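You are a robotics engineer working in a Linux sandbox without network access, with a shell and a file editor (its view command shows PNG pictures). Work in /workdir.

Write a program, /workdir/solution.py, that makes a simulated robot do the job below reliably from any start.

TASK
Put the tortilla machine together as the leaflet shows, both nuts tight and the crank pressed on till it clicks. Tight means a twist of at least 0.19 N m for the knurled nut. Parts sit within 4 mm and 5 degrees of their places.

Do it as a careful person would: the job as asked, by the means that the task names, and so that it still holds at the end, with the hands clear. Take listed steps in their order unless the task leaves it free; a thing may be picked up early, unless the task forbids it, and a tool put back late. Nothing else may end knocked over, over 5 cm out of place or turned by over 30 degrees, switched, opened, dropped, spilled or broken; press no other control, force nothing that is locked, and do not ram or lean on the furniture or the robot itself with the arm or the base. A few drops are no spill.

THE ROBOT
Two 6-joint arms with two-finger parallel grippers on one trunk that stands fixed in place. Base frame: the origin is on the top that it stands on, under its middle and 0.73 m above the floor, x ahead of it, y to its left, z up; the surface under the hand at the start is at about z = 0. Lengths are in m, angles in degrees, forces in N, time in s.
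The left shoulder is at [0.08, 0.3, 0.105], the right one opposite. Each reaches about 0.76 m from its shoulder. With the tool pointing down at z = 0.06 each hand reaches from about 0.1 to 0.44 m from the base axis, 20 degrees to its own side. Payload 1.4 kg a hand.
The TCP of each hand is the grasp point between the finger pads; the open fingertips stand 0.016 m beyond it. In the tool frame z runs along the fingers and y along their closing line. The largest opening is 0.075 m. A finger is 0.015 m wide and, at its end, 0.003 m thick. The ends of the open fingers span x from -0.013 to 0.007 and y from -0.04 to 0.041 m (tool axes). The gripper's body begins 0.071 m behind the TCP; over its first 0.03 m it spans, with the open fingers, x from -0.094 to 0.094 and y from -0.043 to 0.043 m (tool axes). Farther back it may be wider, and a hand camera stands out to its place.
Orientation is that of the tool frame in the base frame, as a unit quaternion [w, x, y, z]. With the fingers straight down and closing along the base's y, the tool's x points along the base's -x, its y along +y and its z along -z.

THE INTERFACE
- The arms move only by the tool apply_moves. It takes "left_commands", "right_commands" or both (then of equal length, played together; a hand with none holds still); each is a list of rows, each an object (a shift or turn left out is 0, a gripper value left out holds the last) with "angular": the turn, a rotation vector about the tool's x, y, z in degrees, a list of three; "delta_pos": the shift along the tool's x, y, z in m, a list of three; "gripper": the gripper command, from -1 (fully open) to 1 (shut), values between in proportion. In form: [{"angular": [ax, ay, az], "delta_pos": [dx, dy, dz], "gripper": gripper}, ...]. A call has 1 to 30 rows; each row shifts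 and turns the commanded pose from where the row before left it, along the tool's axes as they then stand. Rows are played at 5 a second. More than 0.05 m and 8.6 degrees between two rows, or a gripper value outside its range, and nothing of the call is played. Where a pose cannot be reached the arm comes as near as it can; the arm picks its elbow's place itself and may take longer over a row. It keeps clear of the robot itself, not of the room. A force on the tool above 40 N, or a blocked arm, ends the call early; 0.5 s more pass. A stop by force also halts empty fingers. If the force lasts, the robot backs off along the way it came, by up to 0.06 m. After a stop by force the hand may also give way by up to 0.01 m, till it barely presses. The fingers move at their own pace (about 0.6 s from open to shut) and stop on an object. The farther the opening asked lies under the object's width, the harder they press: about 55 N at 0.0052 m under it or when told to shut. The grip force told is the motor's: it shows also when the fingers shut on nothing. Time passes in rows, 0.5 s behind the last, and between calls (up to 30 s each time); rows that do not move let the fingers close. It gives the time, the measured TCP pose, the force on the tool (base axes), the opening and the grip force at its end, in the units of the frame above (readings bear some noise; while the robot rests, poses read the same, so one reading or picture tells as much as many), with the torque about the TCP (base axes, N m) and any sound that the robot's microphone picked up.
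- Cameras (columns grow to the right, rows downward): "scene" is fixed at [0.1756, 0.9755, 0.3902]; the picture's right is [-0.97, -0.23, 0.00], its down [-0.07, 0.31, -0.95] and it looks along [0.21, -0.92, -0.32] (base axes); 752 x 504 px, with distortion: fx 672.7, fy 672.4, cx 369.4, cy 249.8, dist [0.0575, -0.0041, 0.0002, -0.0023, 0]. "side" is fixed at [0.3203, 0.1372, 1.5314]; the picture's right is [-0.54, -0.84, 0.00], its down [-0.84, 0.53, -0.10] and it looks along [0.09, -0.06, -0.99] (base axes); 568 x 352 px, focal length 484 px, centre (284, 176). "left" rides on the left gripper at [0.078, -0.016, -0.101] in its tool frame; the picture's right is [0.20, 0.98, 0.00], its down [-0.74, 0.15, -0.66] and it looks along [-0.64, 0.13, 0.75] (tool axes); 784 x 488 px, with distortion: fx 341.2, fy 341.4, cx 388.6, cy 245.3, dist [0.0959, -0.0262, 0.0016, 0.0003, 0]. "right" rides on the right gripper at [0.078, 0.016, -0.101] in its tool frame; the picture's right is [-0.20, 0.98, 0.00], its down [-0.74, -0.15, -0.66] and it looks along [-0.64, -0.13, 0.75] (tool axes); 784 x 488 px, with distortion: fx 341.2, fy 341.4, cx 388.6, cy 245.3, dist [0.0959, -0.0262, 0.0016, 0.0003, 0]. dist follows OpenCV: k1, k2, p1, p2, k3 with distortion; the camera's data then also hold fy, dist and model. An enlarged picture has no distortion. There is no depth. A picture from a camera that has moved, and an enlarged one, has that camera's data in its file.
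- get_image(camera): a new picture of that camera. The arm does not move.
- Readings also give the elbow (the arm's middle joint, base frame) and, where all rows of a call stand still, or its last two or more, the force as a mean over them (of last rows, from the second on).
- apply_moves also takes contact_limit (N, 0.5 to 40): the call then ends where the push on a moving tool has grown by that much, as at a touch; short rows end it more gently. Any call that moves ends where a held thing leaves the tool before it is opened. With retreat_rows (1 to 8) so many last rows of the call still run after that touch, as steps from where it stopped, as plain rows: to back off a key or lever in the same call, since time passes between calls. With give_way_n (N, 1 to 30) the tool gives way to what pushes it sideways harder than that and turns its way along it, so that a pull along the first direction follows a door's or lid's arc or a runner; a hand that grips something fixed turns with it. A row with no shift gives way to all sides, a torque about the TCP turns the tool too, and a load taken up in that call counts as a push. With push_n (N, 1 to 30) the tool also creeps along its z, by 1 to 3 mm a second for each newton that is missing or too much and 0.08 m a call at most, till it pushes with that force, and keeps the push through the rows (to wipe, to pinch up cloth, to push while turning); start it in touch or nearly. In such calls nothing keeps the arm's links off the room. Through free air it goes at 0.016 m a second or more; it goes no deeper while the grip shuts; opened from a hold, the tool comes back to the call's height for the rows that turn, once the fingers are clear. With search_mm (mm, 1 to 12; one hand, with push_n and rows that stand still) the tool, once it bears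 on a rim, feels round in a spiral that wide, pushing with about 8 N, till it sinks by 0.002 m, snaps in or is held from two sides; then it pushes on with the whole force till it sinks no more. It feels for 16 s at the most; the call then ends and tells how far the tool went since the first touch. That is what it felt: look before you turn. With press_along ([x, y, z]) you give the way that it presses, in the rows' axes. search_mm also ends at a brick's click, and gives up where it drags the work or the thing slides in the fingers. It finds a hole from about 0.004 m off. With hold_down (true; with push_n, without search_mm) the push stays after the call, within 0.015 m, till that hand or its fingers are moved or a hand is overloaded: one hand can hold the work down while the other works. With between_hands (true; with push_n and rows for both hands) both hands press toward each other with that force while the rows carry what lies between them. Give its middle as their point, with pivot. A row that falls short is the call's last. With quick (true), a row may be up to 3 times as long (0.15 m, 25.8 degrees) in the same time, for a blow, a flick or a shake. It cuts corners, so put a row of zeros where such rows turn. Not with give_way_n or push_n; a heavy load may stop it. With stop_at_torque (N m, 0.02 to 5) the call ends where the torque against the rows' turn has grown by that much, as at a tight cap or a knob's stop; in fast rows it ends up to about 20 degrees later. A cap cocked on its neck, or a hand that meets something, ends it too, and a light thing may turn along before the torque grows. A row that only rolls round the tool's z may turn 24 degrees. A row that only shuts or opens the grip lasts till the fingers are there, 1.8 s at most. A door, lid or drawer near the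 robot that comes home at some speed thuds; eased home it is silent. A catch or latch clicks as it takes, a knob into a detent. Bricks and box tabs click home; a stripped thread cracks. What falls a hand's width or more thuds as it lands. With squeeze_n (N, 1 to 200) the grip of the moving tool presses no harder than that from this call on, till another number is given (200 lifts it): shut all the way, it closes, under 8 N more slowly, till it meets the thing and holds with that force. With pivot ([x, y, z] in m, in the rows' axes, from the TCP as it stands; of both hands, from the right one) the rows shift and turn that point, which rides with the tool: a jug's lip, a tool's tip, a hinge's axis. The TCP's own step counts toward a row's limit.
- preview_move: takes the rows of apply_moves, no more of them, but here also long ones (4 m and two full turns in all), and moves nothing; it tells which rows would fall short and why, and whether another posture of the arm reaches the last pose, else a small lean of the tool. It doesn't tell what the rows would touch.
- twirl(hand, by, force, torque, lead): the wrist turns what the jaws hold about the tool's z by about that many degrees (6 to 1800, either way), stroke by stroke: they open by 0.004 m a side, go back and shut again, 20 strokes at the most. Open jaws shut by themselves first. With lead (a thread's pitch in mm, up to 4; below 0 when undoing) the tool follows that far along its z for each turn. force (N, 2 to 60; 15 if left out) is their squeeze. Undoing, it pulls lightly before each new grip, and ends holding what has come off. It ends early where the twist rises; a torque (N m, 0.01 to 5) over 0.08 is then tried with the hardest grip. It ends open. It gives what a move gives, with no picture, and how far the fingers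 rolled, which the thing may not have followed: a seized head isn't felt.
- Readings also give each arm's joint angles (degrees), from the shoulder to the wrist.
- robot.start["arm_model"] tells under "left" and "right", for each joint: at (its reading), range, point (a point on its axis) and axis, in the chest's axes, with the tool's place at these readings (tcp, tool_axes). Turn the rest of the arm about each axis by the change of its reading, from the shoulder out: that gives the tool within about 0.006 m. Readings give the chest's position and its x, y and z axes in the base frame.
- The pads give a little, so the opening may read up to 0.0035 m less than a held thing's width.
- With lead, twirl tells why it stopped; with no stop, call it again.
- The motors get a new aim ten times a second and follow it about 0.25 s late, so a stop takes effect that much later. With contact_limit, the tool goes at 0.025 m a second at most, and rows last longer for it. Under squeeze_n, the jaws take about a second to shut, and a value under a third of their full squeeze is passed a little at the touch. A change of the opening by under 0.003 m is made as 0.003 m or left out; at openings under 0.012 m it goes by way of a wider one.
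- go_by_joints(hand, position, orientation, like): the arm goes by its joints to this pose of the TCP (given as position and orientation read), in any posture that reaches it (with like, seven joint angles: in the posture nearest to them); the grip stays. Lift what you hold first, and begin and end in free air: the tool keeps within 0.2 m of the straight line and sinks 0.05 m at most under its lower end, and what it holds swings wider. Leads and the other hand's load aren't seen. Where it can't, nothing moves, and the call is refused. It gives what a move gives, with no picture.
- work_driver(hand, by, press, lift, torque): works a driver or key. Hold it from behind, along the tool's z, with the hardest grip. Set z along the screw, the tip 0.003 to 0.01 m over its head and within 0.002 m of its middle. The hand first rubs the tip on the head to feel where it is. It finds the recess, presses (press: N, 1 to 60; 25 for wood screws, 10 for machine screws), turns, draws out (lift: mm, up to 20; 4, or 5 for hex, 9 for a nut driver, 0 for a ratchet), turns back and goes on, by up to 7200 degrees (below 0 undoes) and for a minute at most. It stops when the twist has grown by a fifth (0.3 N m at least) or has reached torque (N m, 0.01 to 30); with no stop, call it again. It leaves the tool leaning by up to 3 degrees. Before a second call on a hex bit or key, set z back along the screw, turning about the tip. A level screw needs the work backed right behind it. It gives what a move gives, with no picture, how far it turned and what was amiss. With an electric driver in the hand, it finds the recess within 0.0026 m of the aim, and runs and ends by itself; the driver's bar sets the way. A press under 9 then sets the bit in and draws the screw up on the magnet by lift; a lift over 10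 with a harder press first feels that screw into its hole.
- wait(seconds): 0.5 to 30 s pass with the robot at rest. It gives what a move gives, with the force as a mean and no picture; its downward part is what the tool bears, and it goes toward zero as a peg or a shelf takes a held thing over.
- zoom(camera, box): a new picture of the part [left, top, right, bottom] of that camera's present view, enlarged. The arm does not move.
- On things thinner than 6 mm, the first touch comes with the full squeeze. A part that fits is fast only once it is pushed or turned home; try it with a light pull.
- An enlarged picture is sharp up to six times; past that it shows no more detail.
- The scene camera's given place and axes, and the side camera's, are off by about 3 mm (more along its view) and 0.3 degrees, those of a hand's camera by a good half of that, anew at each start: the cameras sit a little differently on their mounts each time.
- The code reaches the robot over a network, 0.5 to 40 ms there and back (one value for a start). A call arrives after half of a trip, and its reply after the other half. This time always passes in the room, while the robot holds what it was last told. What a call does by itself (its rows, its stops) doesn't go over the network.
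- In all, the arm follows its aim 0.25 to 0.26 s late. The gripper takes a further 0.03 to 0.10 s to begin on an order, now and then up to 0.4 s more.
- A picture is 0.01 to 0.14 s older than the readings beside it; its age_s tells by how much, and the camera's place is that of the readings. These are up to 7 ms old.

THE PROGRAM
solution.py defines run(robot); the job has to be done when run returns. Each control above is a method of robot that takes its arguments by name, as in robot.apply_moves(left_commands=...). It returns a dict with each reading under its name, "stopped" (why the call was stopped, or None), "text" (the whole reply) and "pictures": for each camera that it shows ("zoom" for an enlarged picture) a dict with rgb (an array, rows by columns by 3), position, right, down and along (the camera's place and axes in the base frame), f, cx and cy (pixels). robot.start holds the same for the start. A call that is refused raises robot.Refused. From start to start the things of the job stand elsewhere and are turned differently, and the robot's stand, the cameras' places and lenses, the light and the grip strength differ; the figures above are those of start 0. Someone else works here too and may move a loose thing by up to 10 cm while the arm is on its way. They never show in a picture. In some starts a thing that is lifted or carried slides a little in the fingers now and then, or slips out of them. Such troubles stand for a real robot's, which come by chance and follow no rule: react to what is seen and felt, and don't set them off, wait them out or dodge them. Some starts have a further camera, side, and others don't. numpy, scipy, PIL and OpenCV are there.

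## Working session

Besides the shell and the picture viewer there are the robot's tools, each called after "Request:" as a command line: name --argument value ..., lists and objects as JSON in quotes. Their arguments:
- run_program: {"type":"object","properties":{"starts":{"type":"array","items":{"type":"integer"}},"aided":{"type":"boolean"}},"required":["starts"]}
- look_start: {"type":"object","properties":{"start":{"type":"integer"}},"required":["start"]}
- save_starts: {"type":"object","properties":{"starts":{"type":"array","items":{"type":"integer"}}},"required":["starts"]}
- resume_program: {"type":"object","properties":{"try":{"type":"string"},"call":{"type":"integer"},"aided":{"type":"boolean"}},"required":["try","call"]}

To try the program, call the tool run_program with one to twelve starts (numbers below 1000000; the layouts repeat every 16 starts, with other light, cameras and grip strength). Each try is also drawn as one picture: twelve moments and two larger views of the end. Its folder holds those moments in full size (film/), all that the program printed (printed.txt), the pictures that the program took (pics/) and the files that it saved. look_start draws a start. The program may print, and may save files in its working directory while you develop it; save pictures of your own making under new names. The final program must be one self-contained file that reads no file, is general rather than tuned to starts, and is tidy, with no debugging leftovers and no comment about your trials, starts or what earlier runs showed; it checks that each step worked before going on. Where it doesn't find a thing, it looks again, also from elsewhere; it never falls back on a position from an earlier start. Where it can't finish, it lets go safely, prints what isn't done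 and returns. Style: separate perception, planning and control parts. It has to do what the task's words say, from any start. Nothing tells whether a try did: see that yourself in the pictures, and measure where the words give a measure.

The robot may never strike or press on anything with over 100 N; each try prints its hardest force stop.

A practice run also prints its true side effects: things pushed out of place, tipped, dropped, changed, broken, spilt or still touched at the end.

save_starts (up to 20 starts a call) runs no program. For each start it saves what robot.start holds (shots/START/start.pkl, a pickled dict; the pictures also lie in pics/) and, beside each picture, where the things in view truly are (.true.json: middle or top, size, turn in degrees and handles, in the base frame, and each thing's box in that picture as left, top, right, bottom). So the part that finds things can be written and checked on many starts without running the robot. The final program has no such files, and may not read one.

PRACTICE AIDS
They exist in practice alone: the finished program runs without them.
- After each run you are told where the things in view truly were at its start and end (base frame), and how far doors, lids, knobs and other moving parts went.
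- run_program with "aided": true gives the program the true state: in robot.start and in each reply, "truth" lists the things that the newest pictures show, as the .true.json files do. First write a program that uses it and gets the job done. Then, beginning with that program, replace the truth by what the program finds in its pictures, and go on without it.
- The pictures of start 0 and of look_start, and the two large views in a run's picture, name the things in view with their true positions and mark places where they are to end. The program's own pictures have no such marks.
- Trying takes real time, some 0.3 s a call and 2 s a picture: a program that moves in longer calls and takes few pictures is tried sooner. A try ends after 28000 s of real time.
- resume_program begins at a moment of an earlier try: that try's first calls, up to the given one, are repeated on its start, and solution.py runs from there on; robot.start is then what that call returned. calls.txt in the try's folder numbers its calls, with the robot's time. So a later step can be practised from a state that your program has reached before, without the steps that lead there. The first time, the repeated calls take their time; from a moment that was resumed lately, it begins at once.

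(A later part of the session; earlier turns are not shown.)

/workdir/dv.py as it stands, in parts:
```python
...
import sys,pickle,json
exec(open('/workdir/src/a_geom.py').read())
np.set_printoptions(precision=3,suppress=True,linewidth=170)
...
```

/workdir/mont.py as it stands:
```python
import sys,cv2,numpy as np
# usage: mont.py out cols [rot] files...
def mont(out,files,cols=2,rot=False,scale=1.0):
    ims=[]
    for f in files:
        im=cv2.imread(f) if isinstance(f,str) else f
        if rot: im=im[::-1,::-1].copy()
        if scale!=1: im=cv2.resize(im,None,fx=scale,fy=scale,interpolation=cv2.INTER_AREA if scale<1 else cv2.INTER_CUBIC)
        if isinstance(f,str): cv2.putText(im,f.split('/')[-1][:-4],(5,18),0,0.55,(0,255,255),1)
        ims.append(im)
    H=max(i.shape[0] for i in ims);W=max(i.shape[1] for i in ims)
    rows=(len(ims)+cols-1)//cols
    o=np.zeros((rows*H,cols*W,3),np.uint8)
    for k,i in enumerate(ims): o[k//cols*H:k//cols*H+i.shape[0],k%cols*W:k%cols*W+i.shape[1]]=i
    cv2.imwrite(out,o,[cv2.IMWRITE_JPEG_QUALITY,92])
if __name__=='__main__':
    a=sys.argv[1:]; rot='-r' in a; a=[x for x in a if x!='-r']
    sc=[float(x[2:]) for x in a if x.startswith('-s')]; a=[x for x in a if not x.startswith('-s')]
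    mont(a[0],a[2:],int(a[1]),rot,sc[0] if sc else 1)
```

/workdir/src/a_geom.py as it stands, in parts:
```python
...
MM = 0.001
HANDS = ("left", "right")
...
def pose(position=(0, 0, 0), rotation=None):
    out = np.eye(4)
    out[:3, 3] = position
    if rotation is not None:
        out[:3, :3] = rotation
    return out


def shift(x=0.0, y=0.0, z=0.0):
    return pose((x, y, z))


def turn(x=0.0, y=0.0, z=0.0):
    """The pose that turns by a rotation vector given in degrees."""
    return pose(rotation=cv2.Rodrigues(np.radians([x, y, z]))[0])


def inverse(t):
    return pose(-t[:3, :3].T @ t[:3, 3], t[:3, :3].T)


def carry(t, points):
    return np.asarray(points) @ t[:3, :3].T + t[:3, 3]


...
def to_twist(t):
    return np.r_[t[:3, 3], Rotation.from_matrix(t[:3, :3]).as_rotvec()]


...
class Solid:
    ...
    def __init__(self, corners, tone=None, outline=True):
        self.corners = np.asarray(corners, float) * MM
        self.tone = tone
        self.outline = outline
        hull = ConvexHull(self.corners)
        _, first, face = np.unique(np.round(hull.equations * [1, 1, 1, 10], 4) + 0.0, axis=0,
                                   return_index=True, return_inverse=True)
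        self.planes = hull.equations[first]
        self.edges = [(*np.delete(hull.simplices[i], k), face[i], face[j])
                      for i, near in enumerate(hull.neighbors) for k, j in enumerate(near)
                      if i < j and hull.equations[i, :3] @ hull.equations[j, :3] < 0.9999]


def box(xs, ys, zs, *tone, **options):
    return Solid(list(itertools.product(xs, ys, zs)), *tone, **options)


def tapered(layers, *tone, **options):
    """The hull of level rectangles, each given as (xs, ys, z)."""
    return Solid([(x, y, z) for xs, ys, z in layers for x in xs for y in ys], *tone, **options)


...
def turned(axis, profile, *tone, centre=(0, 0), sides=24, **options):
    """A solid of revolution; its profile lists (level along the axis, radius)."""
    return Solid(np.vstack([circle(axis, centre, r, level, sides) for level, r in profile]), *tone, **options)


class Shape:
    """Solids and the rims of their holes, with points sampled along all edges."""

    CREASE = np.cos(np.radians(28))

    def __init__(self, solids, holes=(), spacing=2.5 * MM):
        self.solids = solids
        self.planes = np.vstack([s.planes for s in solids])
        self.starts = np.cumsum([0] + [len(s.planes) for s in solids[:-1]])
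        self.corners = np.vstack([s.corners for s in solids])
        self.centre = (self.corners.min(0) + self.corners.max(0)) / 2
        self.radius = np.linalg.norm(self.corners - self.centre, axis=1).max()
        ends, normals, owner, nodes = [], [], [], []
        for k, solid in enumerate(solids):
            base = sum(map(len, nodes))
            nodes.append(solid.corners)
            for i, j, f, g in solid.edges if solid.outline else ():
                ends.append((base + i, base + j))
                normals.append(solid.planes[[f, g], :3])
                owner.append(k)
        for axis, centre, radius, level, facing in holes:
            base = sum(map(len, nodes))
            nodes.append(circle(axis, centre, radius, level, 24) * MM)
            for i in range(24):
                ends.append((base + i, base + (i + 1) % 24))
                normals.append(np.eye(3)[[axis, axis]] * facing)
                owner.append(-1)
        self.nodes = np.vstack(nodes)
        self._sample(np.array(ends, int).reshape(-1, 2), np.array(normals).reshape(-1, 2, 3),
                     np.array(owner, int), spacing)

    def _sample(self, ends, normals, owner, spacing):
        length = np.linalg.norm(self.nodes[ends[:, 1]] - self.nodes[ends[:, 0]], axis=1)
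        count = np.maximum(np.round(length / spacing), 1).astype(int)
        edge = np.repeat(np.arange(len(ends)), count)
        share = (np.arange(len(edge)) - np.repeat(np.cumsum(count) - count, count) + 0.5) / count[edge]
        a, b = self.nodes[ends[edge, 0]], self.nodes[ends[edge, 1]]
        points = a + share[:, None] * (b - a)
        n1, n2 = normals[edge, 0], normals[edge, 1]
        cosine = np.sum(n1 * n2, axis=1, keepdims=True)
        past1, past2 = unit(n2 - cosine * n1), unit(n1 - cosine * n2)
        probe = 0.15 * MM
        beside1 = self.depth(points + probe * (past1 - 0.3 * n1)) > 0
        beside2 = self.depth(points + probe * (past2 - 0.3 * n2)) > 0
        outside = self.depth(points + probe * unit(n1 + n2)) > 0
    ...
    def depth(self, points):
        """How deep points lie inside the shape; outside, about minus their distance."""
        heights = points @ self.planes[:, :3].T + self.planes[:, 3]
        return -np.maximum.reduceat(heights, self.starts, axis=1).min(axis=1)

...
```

View /workdir/v/a.jpg

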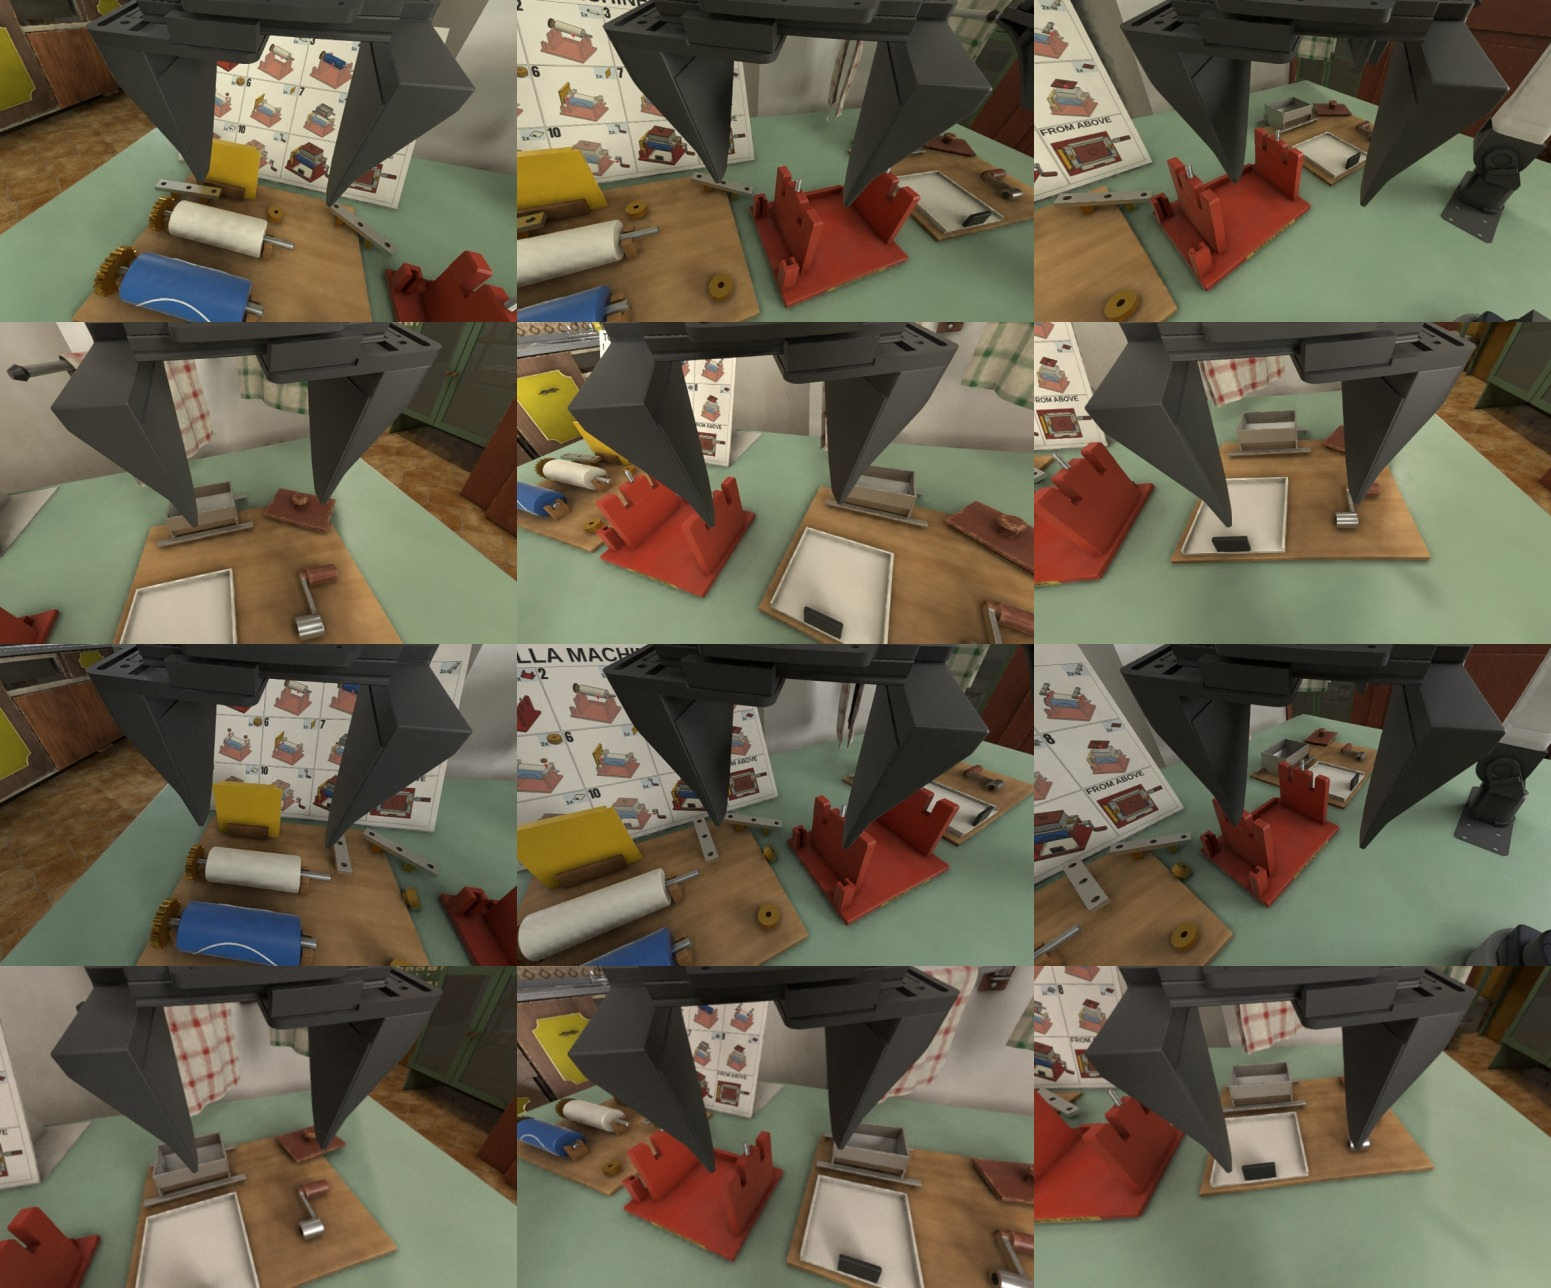

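```bash
cd /workdir && python3 - <<'E'
s=open('src/a_geom.py').read()
s=s.replace('''        self.planes = hull.equations[first]
''','''        self.planes = hull.equations[first]
        self.triangles, self.normals = self.corners[hull.simplices], hull.equations[:, :3]
        self.volume = hull.volume
''')
s=s.replace('''    """Solids and the rims of their holes, with points sampled along all edges."""''','''    """Solids and the rims of their holes, with points sampled on edges and faces."""''')
s=s.replace('''                     np.array(owner, int), spacing)

    def _sample(self, ends''','''                     np.array(owner, int), spacing)
        self._sprinkle()

    def _sprinkle(self, count=500):
        triangles = np.vstack([s.triangles for s in self.solids])
        normals = np.vstack([s.normals for s in self.solids])
        tones = np.concatenate([[s.tone or ""] * len(s.triangles) for s in self.solids])
        areas = np.linalg.norm(np.cross(*(triangles[:, 1:] - triangles[:, :1]).swapaxes(0, 1)), axis=1)
        chance = np.random.default_rng(0)
        picks = chance.choice(len(areas), count, p=areas / areas.sum())
        spots = np.einsum("ij,ijk->ik", chance.dirichlet((1, 1, 1), count), triangles[picks])
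        keep = self.depth(spots + 0.3 * MM * normals[picks]) < 0
        self.spots, self.spot_normals, self.spot_tones = spots[keep], normals[picks][keep], tones[picks][keep]

    def _sample(self, ends''')
open('src/a_geom.py','w').write(s)
E
cat > src/b_models.py <<'E'


# =============================================================================
# Models: the parts (in millimetres) and how the leaflet puts them together
# =============================================================================
# The machine's axes: origin on the table midway between the side walls, x from the
# open front to the back stop, y along the rollers toward the gears, z up.

SIDES = (-1, 1)
WALL_Y, WALL_TOP, SLOT_X, AXLE_Z = 68.4, 105.0, 23.55, 79.8
BAR_TOP, STUD_TOP = 112.8, 123.0


def span(side, a, b):
    return sorted((side * a, side * b))


def chamfered(xs, ys, z0, z1, cut, length, *tone):
    """A block whose end at z1 is cut back by cut over the given length."""
    inner = [(low + cut, high - cut) for low, high in (xs, ys)]
    return tapered([(xs, ys, z0), (xs, ys, z1 - np.sign(z1 - z0) * length), (*inner, z1)], *tone)


def frame_shape():
    solids = [box((-74.8, 74.8), (-79.2, 104.4), (0, 11.8), "red"), box((58.7, 66.5), (-62.1, 62.1), (11.8, 25.2), "red")]
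    for side in SIDES:
        wall = span(side, 62.4, 74.4)
        solids.append(box((-50, 50), wall, (11.8, 74.8), "red"))
        solids += [chamfered(xs, wall, 74.8, WALL_TOP, 0.85, 3.2, "red")
                   for xs in ((-50, -29.35), (-17.8, 17.8), (29.35, 50))]
        solids.append(turned(2, [(WALL_TOP, 2.9), (STUD_TOP - 1, 2.9), (STUD_TOP, 2.1)],
                             centre=(0, side * WALL_Y), sides=16))
        solids.append(box(span(side, 53.9, 60.1), (86.6, 103.5), (11.8, 49.7), "red"))
        solids += [box(span(side, 46.1, 53.9), ys, (11.8, 49.7), "red") for ys in ((86.6, 92.5), (97.7, 103.5))]
    return Shape(solids)


def roller_shape(tone, shaft_end):
    return Shape([turned(1, [(-60, 21.5), (-58.5, 23), (58.5, 23), (60, 21.5)], tone, sides=32),
                  turned(1, [(shaft_end, 4.2), (shaft_end + 1, 4.95), (78, 4.95)], sides=16),
                  turned(1, [(78, 23.2), (85.5, 23.2)], "brass", sides=20)], spacing=2 * MM)


def cradle_shape():
    ends = [span(side, 63, 72.8) for side in SIDES]
    return Shape([box((-11.9, 11.9), ys, (-27, -5)) for ys in ends]
                 + [box(span(side, 5.7, 11.9), ys, (-5, 3.6)) for ys in ends for side in SIDES])


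def bar_shape():
    feet = [chamfered(span(side, 18.55, 28.45), (-5.65, 5.65), 18.9, 0, 0.7, 1.7, "brass") for side in SIDES]
    return Shape([box((-50, 50), (-9, 9), (18.9, 26.7), "steel")] + feet,
                 [(2, (x, 0), 4.0, z, facing) for x in (-40, 0, 40) for z, facing in ((26.7, 1), (18.9, -1))],
                 spacing=1.5 * MM)


def nut_shape():
    return Shape([turned(2, [(4.9, 12.4), (15, 12.4)], "brass", sides=32), turned(2, [(0, 7.05), (4.9, 7.05)], "brass")],
                 [(2, (0, 0), 3.3, 15, 1), (2, (0, 0), 3.3, 0, -1)], spacing=1.2 * MM)


def guard_shape():
    return Shape([box((-53, 53), (-2, 2), (0, 98.6), "yellow"), box((-44.1, 44.1), (-10, -2), (95.1, 98.6), "yellow")],
                 spacing=2 * MM)


def holder_shape():
    return Shape([box((-34.8, 34.8), span(side, 2.5, 10.6), (0, 24)) for side in SIDES])


def hopper_shape():
    solids = []
    for side in SIDES:
        end, length = span(side, 48.05, 51.05), (-48.05, 48.05)
        solids += [box(span(side, 33.9, 36.9), length, (28, 52), "steel"), box((-36.9, 36.9), end, (28, 52), "steel"),
                   box((-39.8, 39.8), end, (11.1, 28), "steel"),
                   tapered([((-26, 26), end, 11.1), ((-20, 20), end, 2.1)], "steel"),
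                   tapered([(span(side, 33.9, 36.9), length, 28), (span(side, 17, 20), length, 2.1)], "steel"),
                   box(span(side, 35, 45), (-74, 74), (8, 11.1), "steel")]
        solids += [turned(2, [(0, 1.8), (1.5, 3), (8, 3)], centre=(side * 40, y), sides=16) for y in (-68.2, 68.2)]
    return Shape(solids, spacing=2 * MM)


def lid_shape():
    return Shape([box((-38, 38), (-52, 52), (7.8, 12), "brown"),
                  chamfered((-33, 33), (-47.3, 47.3), 7.8, 0, 1.5, 1.5, "brown"),
                  turned(2, [(12, 9.85), (24, 9.85)], "brown"),
                  turned(2, [(24, 9.85), (28.3, 12.7), (33.2, 12.3), (34, 11)], "brown")], spacing=2 * MM)


def slide_shape():
    return Shape([box((-62, 62), (-60.5, 60.5), (0, 4), "white"), box((59, 62), (-57.5, 57.5), (4, 10.4), "white"),
                  chamfered((-61.8, -56), (-19.2, 19.2), 4, 29.5, 1, 1, "black")]
                 + [box((-62, 62), span(side, 57.5, 60.5), (4, 10.4), "white") for side in SIDES], spacing=2 * MM)


def crank_shape():
    """Origin in the mouth of the bore, the arm along x."""
    return Shape([turned(1, [(-26, 10.05), (0, 10.05)], "steel"), box((0, 54), (-25.2, -20.4), (-5.7, 5.7), "steel"),
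                  turned(1, [(-26.4, 7), (-20.4, 7)], "brown", centre=(52.2, 0)),
                  turned(1, [(-66, 9), (-65, 10), (-29.4, 10), (-26.4, 7)], "brown", centre=(52.2, 0))],
                 [(1, (0, 0), 5.45, 0, 1)], spacing=1.5 * MM)


def gripper_shape(opening):
    """The fingers and the slide behind them, in the tool's axes."""
    layers = (((-6, 5.8), (0, 2.95), 15.5), ((-27, 7.3), (0, 6.55), -12.1),
              ((-44.3, 7.2), (1.6, 14.6), -31.6), ((-62, 7.5), (2.3, 21.4), -48.5))
    solids = [box((-90, 10), (-60, 60), (-78, -52), outline=False)]
    for side in SIDES:
        half = opening / MM / 2
        placed = [(xs, span(side, half + a, half + b), z) for xs, (a, b), z in layers]
        solids += [tapered(placed[k:k + 2], "black") for k in range(3)]
        solids.append(box((-90, 9.5), span(side, half + 1.3, half + 22.4), (-60, -48.5), outline=False))
    return Shape(solids, spacing=1.5 * MM)


def at(x=0.0, y=0.0, z=0.0):
    return shift(x * MM, y * MM, z * MM)


class Kind:
    """A kind of part: its shape, the turns that leave it the same, and the ways it can lie."""

    def __init__(self, name, shape, same=(), lies=(), axis=None):
        self.name, self.shape, self.axis = name, shape, axis
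        self.same = [np.eye(4), *same]
        self.rests = [self.resting(way) for way in (np.eye(4), *lies)]

    def resting(self, way):
        """The pose of the part turned that way, its middle over the origin, on the plane z = 0."""
        middle = carry(way, self.shape.centre)
        return shift(-middle[0], -middle[1], -carry(way, self.shape.corners)[:, 2].min()) @ way


HALF_TURN = [turn(z=180)]
FRAME = Kind("frame", frame_shape())
BOARD = Kind("board", Shape([box((-125, 125), (-150, 150), (0, 8), "wood")], spacing=5 * MM), HALF_TURN)
CRADLE = Kind("cradle", cradle_shape())
HOLDER = Kind("holder", holder_shape())
WHITE = Kind("white roller", roller_shape("white", -99.5), axis=1)
BLUE = Kind("blue roller", roller_shape("blue", -77.5), axis=1)
BAR = Kind("bearing bar", bar_shape(), HALF_TURN, [turn(x=80), turn(x=180)])
NUT = Kind("nut", nut_shape(), lies=[turn(x=45), turn(x=90), turn(x=180)], axis=2)
GUARD = Kind("gear guard", guard_shape(), lies=[turn(x=-90), turn(x=85)])
HOPPER = Kind("hopper", hopper_shape(), HALF_TURN, [turn(y=79), turn(x=180)])
LID = Kind("lid", lid_shape(), HALF_TURN, [turn(y=139)])
SLIDE = Kind("slide", slide_shape(), lies=[turn(y=171)])
CRANK = Kind("crank", crank_shape(), lies=[turn(x=180)])
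E
cat > src/c_kin.py <<'E'


# =============================================================================
# Models: the arms
# =============================================================================

LIMITS = np.array([[-148, 148], [-88, 118], [2, 175], [-88, 88], [2, 178], [-118, 118]], float)
UPPER_ARM, FOREARM, WRIST, TOOL = 0.264, (0.245, 0.06), 0.074, (0.044, 0.0, 0.1663)


def side_of(hand):
    return 1 if hand == "left" else -1


def arm_base(hand):
    return np.array([0.06, 0.3 * side_of(hand), 0.105])


def arm_frames(hand, q):
    """Poses of shoulder, elbow, the two wrist joints and the tool at joint angles q (degrees)."""
    side = side_of(hand)
    shoulder = pose(arm_base(hand)) @ turn(z=-side * q[0]) @ shift(0.02) @ turn(y=q[1])
    elbow = shoulder @ shift(z=UPPER_ARM) @ turn(y=q[2] - 90)
    bend = elbow @ shift(FOREARM[0], 0, FOREARM[1]) @ turn(y=q[3])
    swivel = bend @ shift(WRIST) @ turn(z=side * (q[4] - 90)) @ turn(y=90)
    return shoulder, elbow, bend, swivel, swivel @ turn(z=-side * q[5]) @ shift(*TOOL)


def forward(hand, q):
    return arm_frames(hand, q)[-1]


def joints_for(hand, tools):
    """Joint angles (degrees) for one tool pose or a stack of them; NaN where out of reach."""
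    side, axes = side_of(hand), tools[..., :3, :3]
    wrist = tools[..., :3, 3] - axes @ TOOL - arm_base(hand)
    yaw = np.arctan2(wrist[..., 1], wrist[..., 0])
    cos, sin = np.cos(yaw)[..., None], np.sin(yaw)[..., None]
    ahead = cos * axes[..., 0, :] + sin * axes[..., 1, :]
    across, up = cos * axes[..., 1, :] - sin * axes[..., 0, :], axes[..., 2, :]
    dip = np.arctan2(-up[..., 2], ahead[..., 2])
    reach = np.hypot(wrist[..., 0], wrist[..., 1]) - 0.02 - WRIST * np.cos(dip)
    height = wrist[..., 2] + WRIST * np.sin(dip)
    far = np.hypot(reach, height)
    corner = (UPPER_ARM ** 2 + far ** 2 - np.hypot(*FOREARM) ** 2) / (2 * UPPER_ARM * far)
    lean = np.arctan2(reach, height) - np.arccos(np.where(np.abs(corner) < 0.995, corner, np.nan))
    slope = (np.arctan2(UPPER_ARM * np.cos(lean) - height, reach - UPPER_ARM * np.sin(lean))
             + np.arctan2(FOREARM[1], FOREARM[0]))
    normal = np.sin(dip)[..., None] * ahead + np.cos(dip)[..., None] * up
    roll = np.arctan2(normal[..., 1], -normal[..., 0])
    swing = np.arcsin(np.clip(across[..., 2], -1, 1))
    return np.degrees(np.stack([-side * yaw, lean, slope - lean + np.pi / 2, dip - slope,
                                np.pi / 2 + side * swing, -side * roll], axis=-1))


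def slack(q):
    """Degrees left to the nearest joint limit."""
    return np.nan_to_num(np.minimum(q - LIMITS[:, 0], LIMITS[:, 1] - q).min(axis=-1), nan=-99.0)


def joint_twists(hand, q):
    """The tool's twist, in its own axes, for one degree of each joint."""
    back = inverse(forward(hand, q))
    return np.array([to_twist(back @ forward(hand, q + 0.01 * step)) * 100 for step in np.eye(6)]).T


def bending(q):
    """How the joints' offsets and their sag under the links' weight add to the angles read."""
    lean, slope, dip = np.radians([q[1], q[1] + q[2] - 104, q[1] + q[2] + q[3] - 90])
    sag = np.zeros((6, 5))
    sag[1, :2] = np.sin(lean), np.cos(slope)
    sag[2, 2:4] = np.cos(slope), np.cos(dip)
    sag[3, 4] = np.cos(dip)
    return np.hstack([np.eye(6), sag])


def read_pose(reading, hand):
    w, x, y, z = reading[hand + "_orientation"]
    return pose(reading[hand + "_position"], Rotation.from_quat([x, y, z, w]).as_matrix())
E
cat > dl.py <<'E'
"""dev loader: executes the src pieces"""
import glob,pickle,json,time,sys
for f in sorted(glob.glob('/workdir/src/*.py')): exec(compile(open(f).read(),f,'exec'))
from mont import mont
np.set_printoptions(precision=2,suppress=True,linewidth=190)
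E
python3 - <<'E'
import time;t=time.time()
from dl import *
print(time.time()-t)
rng=np.random.default_rng(0)
for h in HANDS:
    e=[]
    for i in range(200):
        q=rng.uniform([-80,-30,40,-60,30,-110],[80,60,130,80,150,110]); e.append(np.abs(joints_for(h,forward(h,q))-q).max())
    print(h,np.nanmedian(e),np.mean(np.array(e)<1e-6))
L=pickle.load(open('runs/012_start15/log.pkl','rb'))
for h,r,p,t in L[:3]+L[5:7]: print(joints_for(h,read_pose(r,h)),r[h+'_joint angles'])
for t in L[1][3]+L[6][3]: print(t)
for k in (FRAME,WHITE,BAR,NUT,GUARD,HOPPER,LID,SLIDE,CRANK): print(k.name,len(k.shape.points),len(k.shape.planes),len(k.shape.spots))
t=time.time();gripper_shape(0.05);print(time.time()-t)
E
```

```text
0.45073986053466797
left 2.842170943040401e-14 0.995
right 2.842170943040401e-14 0.98
[-35.12  -7.    90.87  83.39  90.27  -0.36] [-35.2, -7.0, 0.0, 90.9, 83.4, 90.2, -0.4]
[-0.37 -7.83 91.84 83.25 89.83 -0.12] [-0.4, -7.8, 0.0, 91.9, 83.2, 89.9, 0.0]
[34.9  -7.95 92.22 82.73 90.02  0.22] [34.9, -7.9, 0.0, 92.2, 82.7, 90.1, 0.2]
[-34.74  -7.86  92.27  82.41  90.22   0.13] [-34.8, -7.9, 0.0, 92.3, 82.4, 90.2, 0.1]
[-0.04 -8.1  92.2  82.93 89.95 -0.38] [-0.1, -8.2, 0.0, 92.2, 82.9, 89.9, -0.3]
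{'name': 'tortilla machine frame', 'centre': [0.325, -0.005, 0.062], 'size': [0.184, 0.15, 0.123], 'yaw': -90.0, 'tilt': 0, 'foot_top_z': [0.0, 0.123]}
{'name': 'white roller', 'centre': [0.379, 0.322, 0.035], 'size': [0.046, 0.046, 0.186], 'yaw': -179.0, 'tilt': 90, 'foot_top_z': [0.012, 0.058]}
{'name': 'blue roller', 'centre': [0.299, 0.332, 0.035], 'size': [0.046, 0.046, 0.164], 'yaw': -179.0, 'tilt': 90, 'foot_top_z': [0.012, 0.058]}
{'name': 'bearing bar', 'centre': [0.445, 0.209, 0.022], 'size': [0.018, 0.1, 0.027], 'yaw': -90.0, 'tilt': 0, 'foot_top_z': [0.008, 0.035]}
{'name': 'bearing bar', 'centre': [0.451, 0.128, 0.018], 'size': [0.018, 0.1, 0.027], 'yaw': -28.0, 'tilt': 10, 'foot_top_z': [-0.004, 0.04]}
{'name': 'gear guard', 'centre': [0.473, 0.354, 0.058], 'size': [0.012, 0.106, 0.099], 'yaw': 0.0, 'tilt': 0, 'foot_top_z': [0.008, 0.107]}
{'name': 'dough hopper', 'centre': [0.476, -0.215, 0.034], 'size': [0.148, 0.09, 0.052], 'yaw': -84.0, 'tilt': 0, 'foot_top_z': [0.008, 0.06]}
{'name': 'hopper lid', 'centre': [0.503, -0.422, 0.025], 'size': [0.104, 0.076, 0.034], 'yaw': -77.0, 'tilt': 0, 'foot_top_z': [0.008, 0.042]}
{'name': 'tortilla slide', 'centre': [0.349, -0.221, 0.023], 'size': [0.121, 0.124, 0.03], 'yaw': -84.0, 'tilt': 0, 'foot_top_z': [0.008, 0.038]}
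{'name': 'knurled nut', 'centre': [0.386, 0.126, 0.011], 'size': [0.025, 0.025, 0.015], 'yaw': -175.0, 'tilt': 57, 'foot_top_z': [-0.007, 0.029]}
{'name': 'knurled nut', 'centre': [0.294, 0.168, 0.016], 'size': [0.025, 0.025, 0.015], 'yaw': -90.0, 'tilt': 0, 'foot_top_z': [0.008, 0.023]}
{'name': 'machine crank', 'centre': [0.369, -0.378, 0.018], 'size': [0.072, 0.02, 0.066], 'yaw': 6.0, 'tilt': 90, 'foot_top_z': [0.008, 0.028]}
{'name': 'parts board', 'centre': [0.414, -0.29, 0.004], 'size': [0.3, 0.25, 0.008], 'yaw': -84.0, 'tilt': 0, 'foot_top_z': [0.0, 0.008]}
{'name': 'parts board', 'centre': [0.384, 0.284, 0.02], 'size': [0.3, 0.25, 0.039], 'yaw': -90.0, 'tilt': 0, 'foot_top_z': [0.0, 0.039]}
{'name': 'second towel arm', 'centre': [0.657, -0.356, 0.28], 'handles': [[0.5, -0.342, 0.28]], 'moves': 'turns', 'axis': [0.0, 0.0, 1.0], 'pivot': [0.819, -0.37, 0.28], 'now': 77.0, 'shut_open': [0.0, 122.0]}
{'name': 'tortilla machine leaflet', 'centre': [0.625, 0.25, 0.133], 'size': [0.42, 0.193, 0.265], 'yaw': -90.0, 'tilt': 0, 'foot_top_z': [0.0, 0.265]}
{'name': 'tortilla machine frame', 'centre': [0.325, -0.005, 0.062], 'size': [0.184, 0.15, 0.123], 'yaw': -90.0, 'tilt': 0, 'foot_top_z': [0.0, 0.123]}
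{'name': 'white roller', 'centre': [0.379, 0.322, 0.035], 'size': [0.046, 0.046, 0.186], 'yaw': -179.0, 'tilt': 90, 'foot_top_z': [0.012, 0.058]}
{'name': 'blue roller', 'centre': [0.299, 0.332, 0.035], 'size': [0.046, 0.046, 0.164], 'yaw': -179.0, 'tilt': 90, 'foot_top_z': [0.012, 0.058]}
{'name': 'bearing bar', 'centre': [0.445, 0.209, 0.022], 'size': [0.018, 0.1, 0.027], 'yaw': -90.0, 'tilt': 0, 'foot_top_z': [0.008, 0.035]}
{'name': 'bearing bar', 'centre': [0.451, 0.128, 0.018], 'size': [0.018, 0.1, 0.027], 'yaw': -28.0, 'tilt': 10, 'foot_top_z': [-0.004, 0.04]}
{'name': 'gear guard', 'centre': [0.473, 0.354, 0.058], 'size': [0.012, 0.106, 0.099], 'yaw': 0.0, 'tilt': 0, 'foot_top_z': [0.008, 0.107]}
{'name': 'dough hopper', 'centre': [0.476, -0.215, 0.034], 'size': [0.148, 0.09, 0.052], 'yaw': -84.0, 'tilt': 0, 'foot_top_z': [0.008, 0.06]}
{'name': 'hopper lid', 'centre': [0.503, -0.422, 0.025], 'size': [0.104, 0.076, 0.034], 'yaw': -77.0, 'tilt': 0, 'foot_top_z': [0.008, 0.042]}
{'name': 'tortilla slide', 'centre': [0.349, -0.221, 0.023], 'size': [0.121, 0.124, 0.03], 'yaw': -84.0, 'tilt': 0, 'foot_top_z': [0.008, 0.038]}
{'name': 'knurled nut', 'centre': [0.386, 0.126, 0.011], 'size': [0.025, 0.025, 0.015], 'yaw': -175.0, 'tilt': 57, 'foot_top_z': [-0.007, 0.029]}
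{'name': 'knurled nut', 'centre': [0.294, 0.168, 0.016], 'size': [0.025, 0.025, 0.015], 'yaw': -90.0, 'tilt': 0, 'foot_top_z': [0.008, 0.023]}
{'name': 'machine crank', 'centre': [0.369, -0.378, 0.018], 'size': [0.072, 0.02, 0.066], 'yaw': 6.0, 'tilt': 90, 'foot_top_z': [0.008, 0.028]}
{'name': 'parts board', 'centre': [0.384, 0.284, 0.02], 'size': [0.3, 0.25, 0.039], 'yaw': -90.0, 'tilt': 0, 'foot_top_z': [0.0, 0.039]}
{'name': 'parts board', 'centre': [0.414, -0.29, 0.004], 'size': [0.3, 0.25, 0.008], 'yaw': -84.0, 'tilt': 0, 'foot_top_z': [0.0, 0.008]}
{'name': 'second towel arm', 'centre': [0.657, -0.356, 0.28], 'handles': [[0.5, -0.342, 0.28]], 'moves': 'turns', 'axis': [0.0, 0.0, 1.0], 'pivot': [0.819, -0.37, 0.28], 'now': 77.0, 'shut_open': [0.0, 122.0]}
{'name': 'glass cloth', 'centre': [0.665, -0.242, 0.151], 'corners': [[0.765, -0.305, 0.113], [0.584, -0.16, 0.239], [0.566, -0.181, 0.205], [0.744, -0.323, 0.092]], 'top_z': 0.261, 'own_corners': [[0.763, -0.305, 0.049], [0.587, -0.167, 0.047], [0.576, -0.179, 0.05], [0.745, -0.32, 0.05]], 'lies_open': 0.13}
frame 2592 188 461
white roller 2928 154 430
bearing bar 748 26 479
nut 624 60 429
gear guard 527 12 487
hopper 2296 208 456
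lid 1292 116 298
slide 1060 34 466
crank 1528 132 430
0.004754304885864258
```

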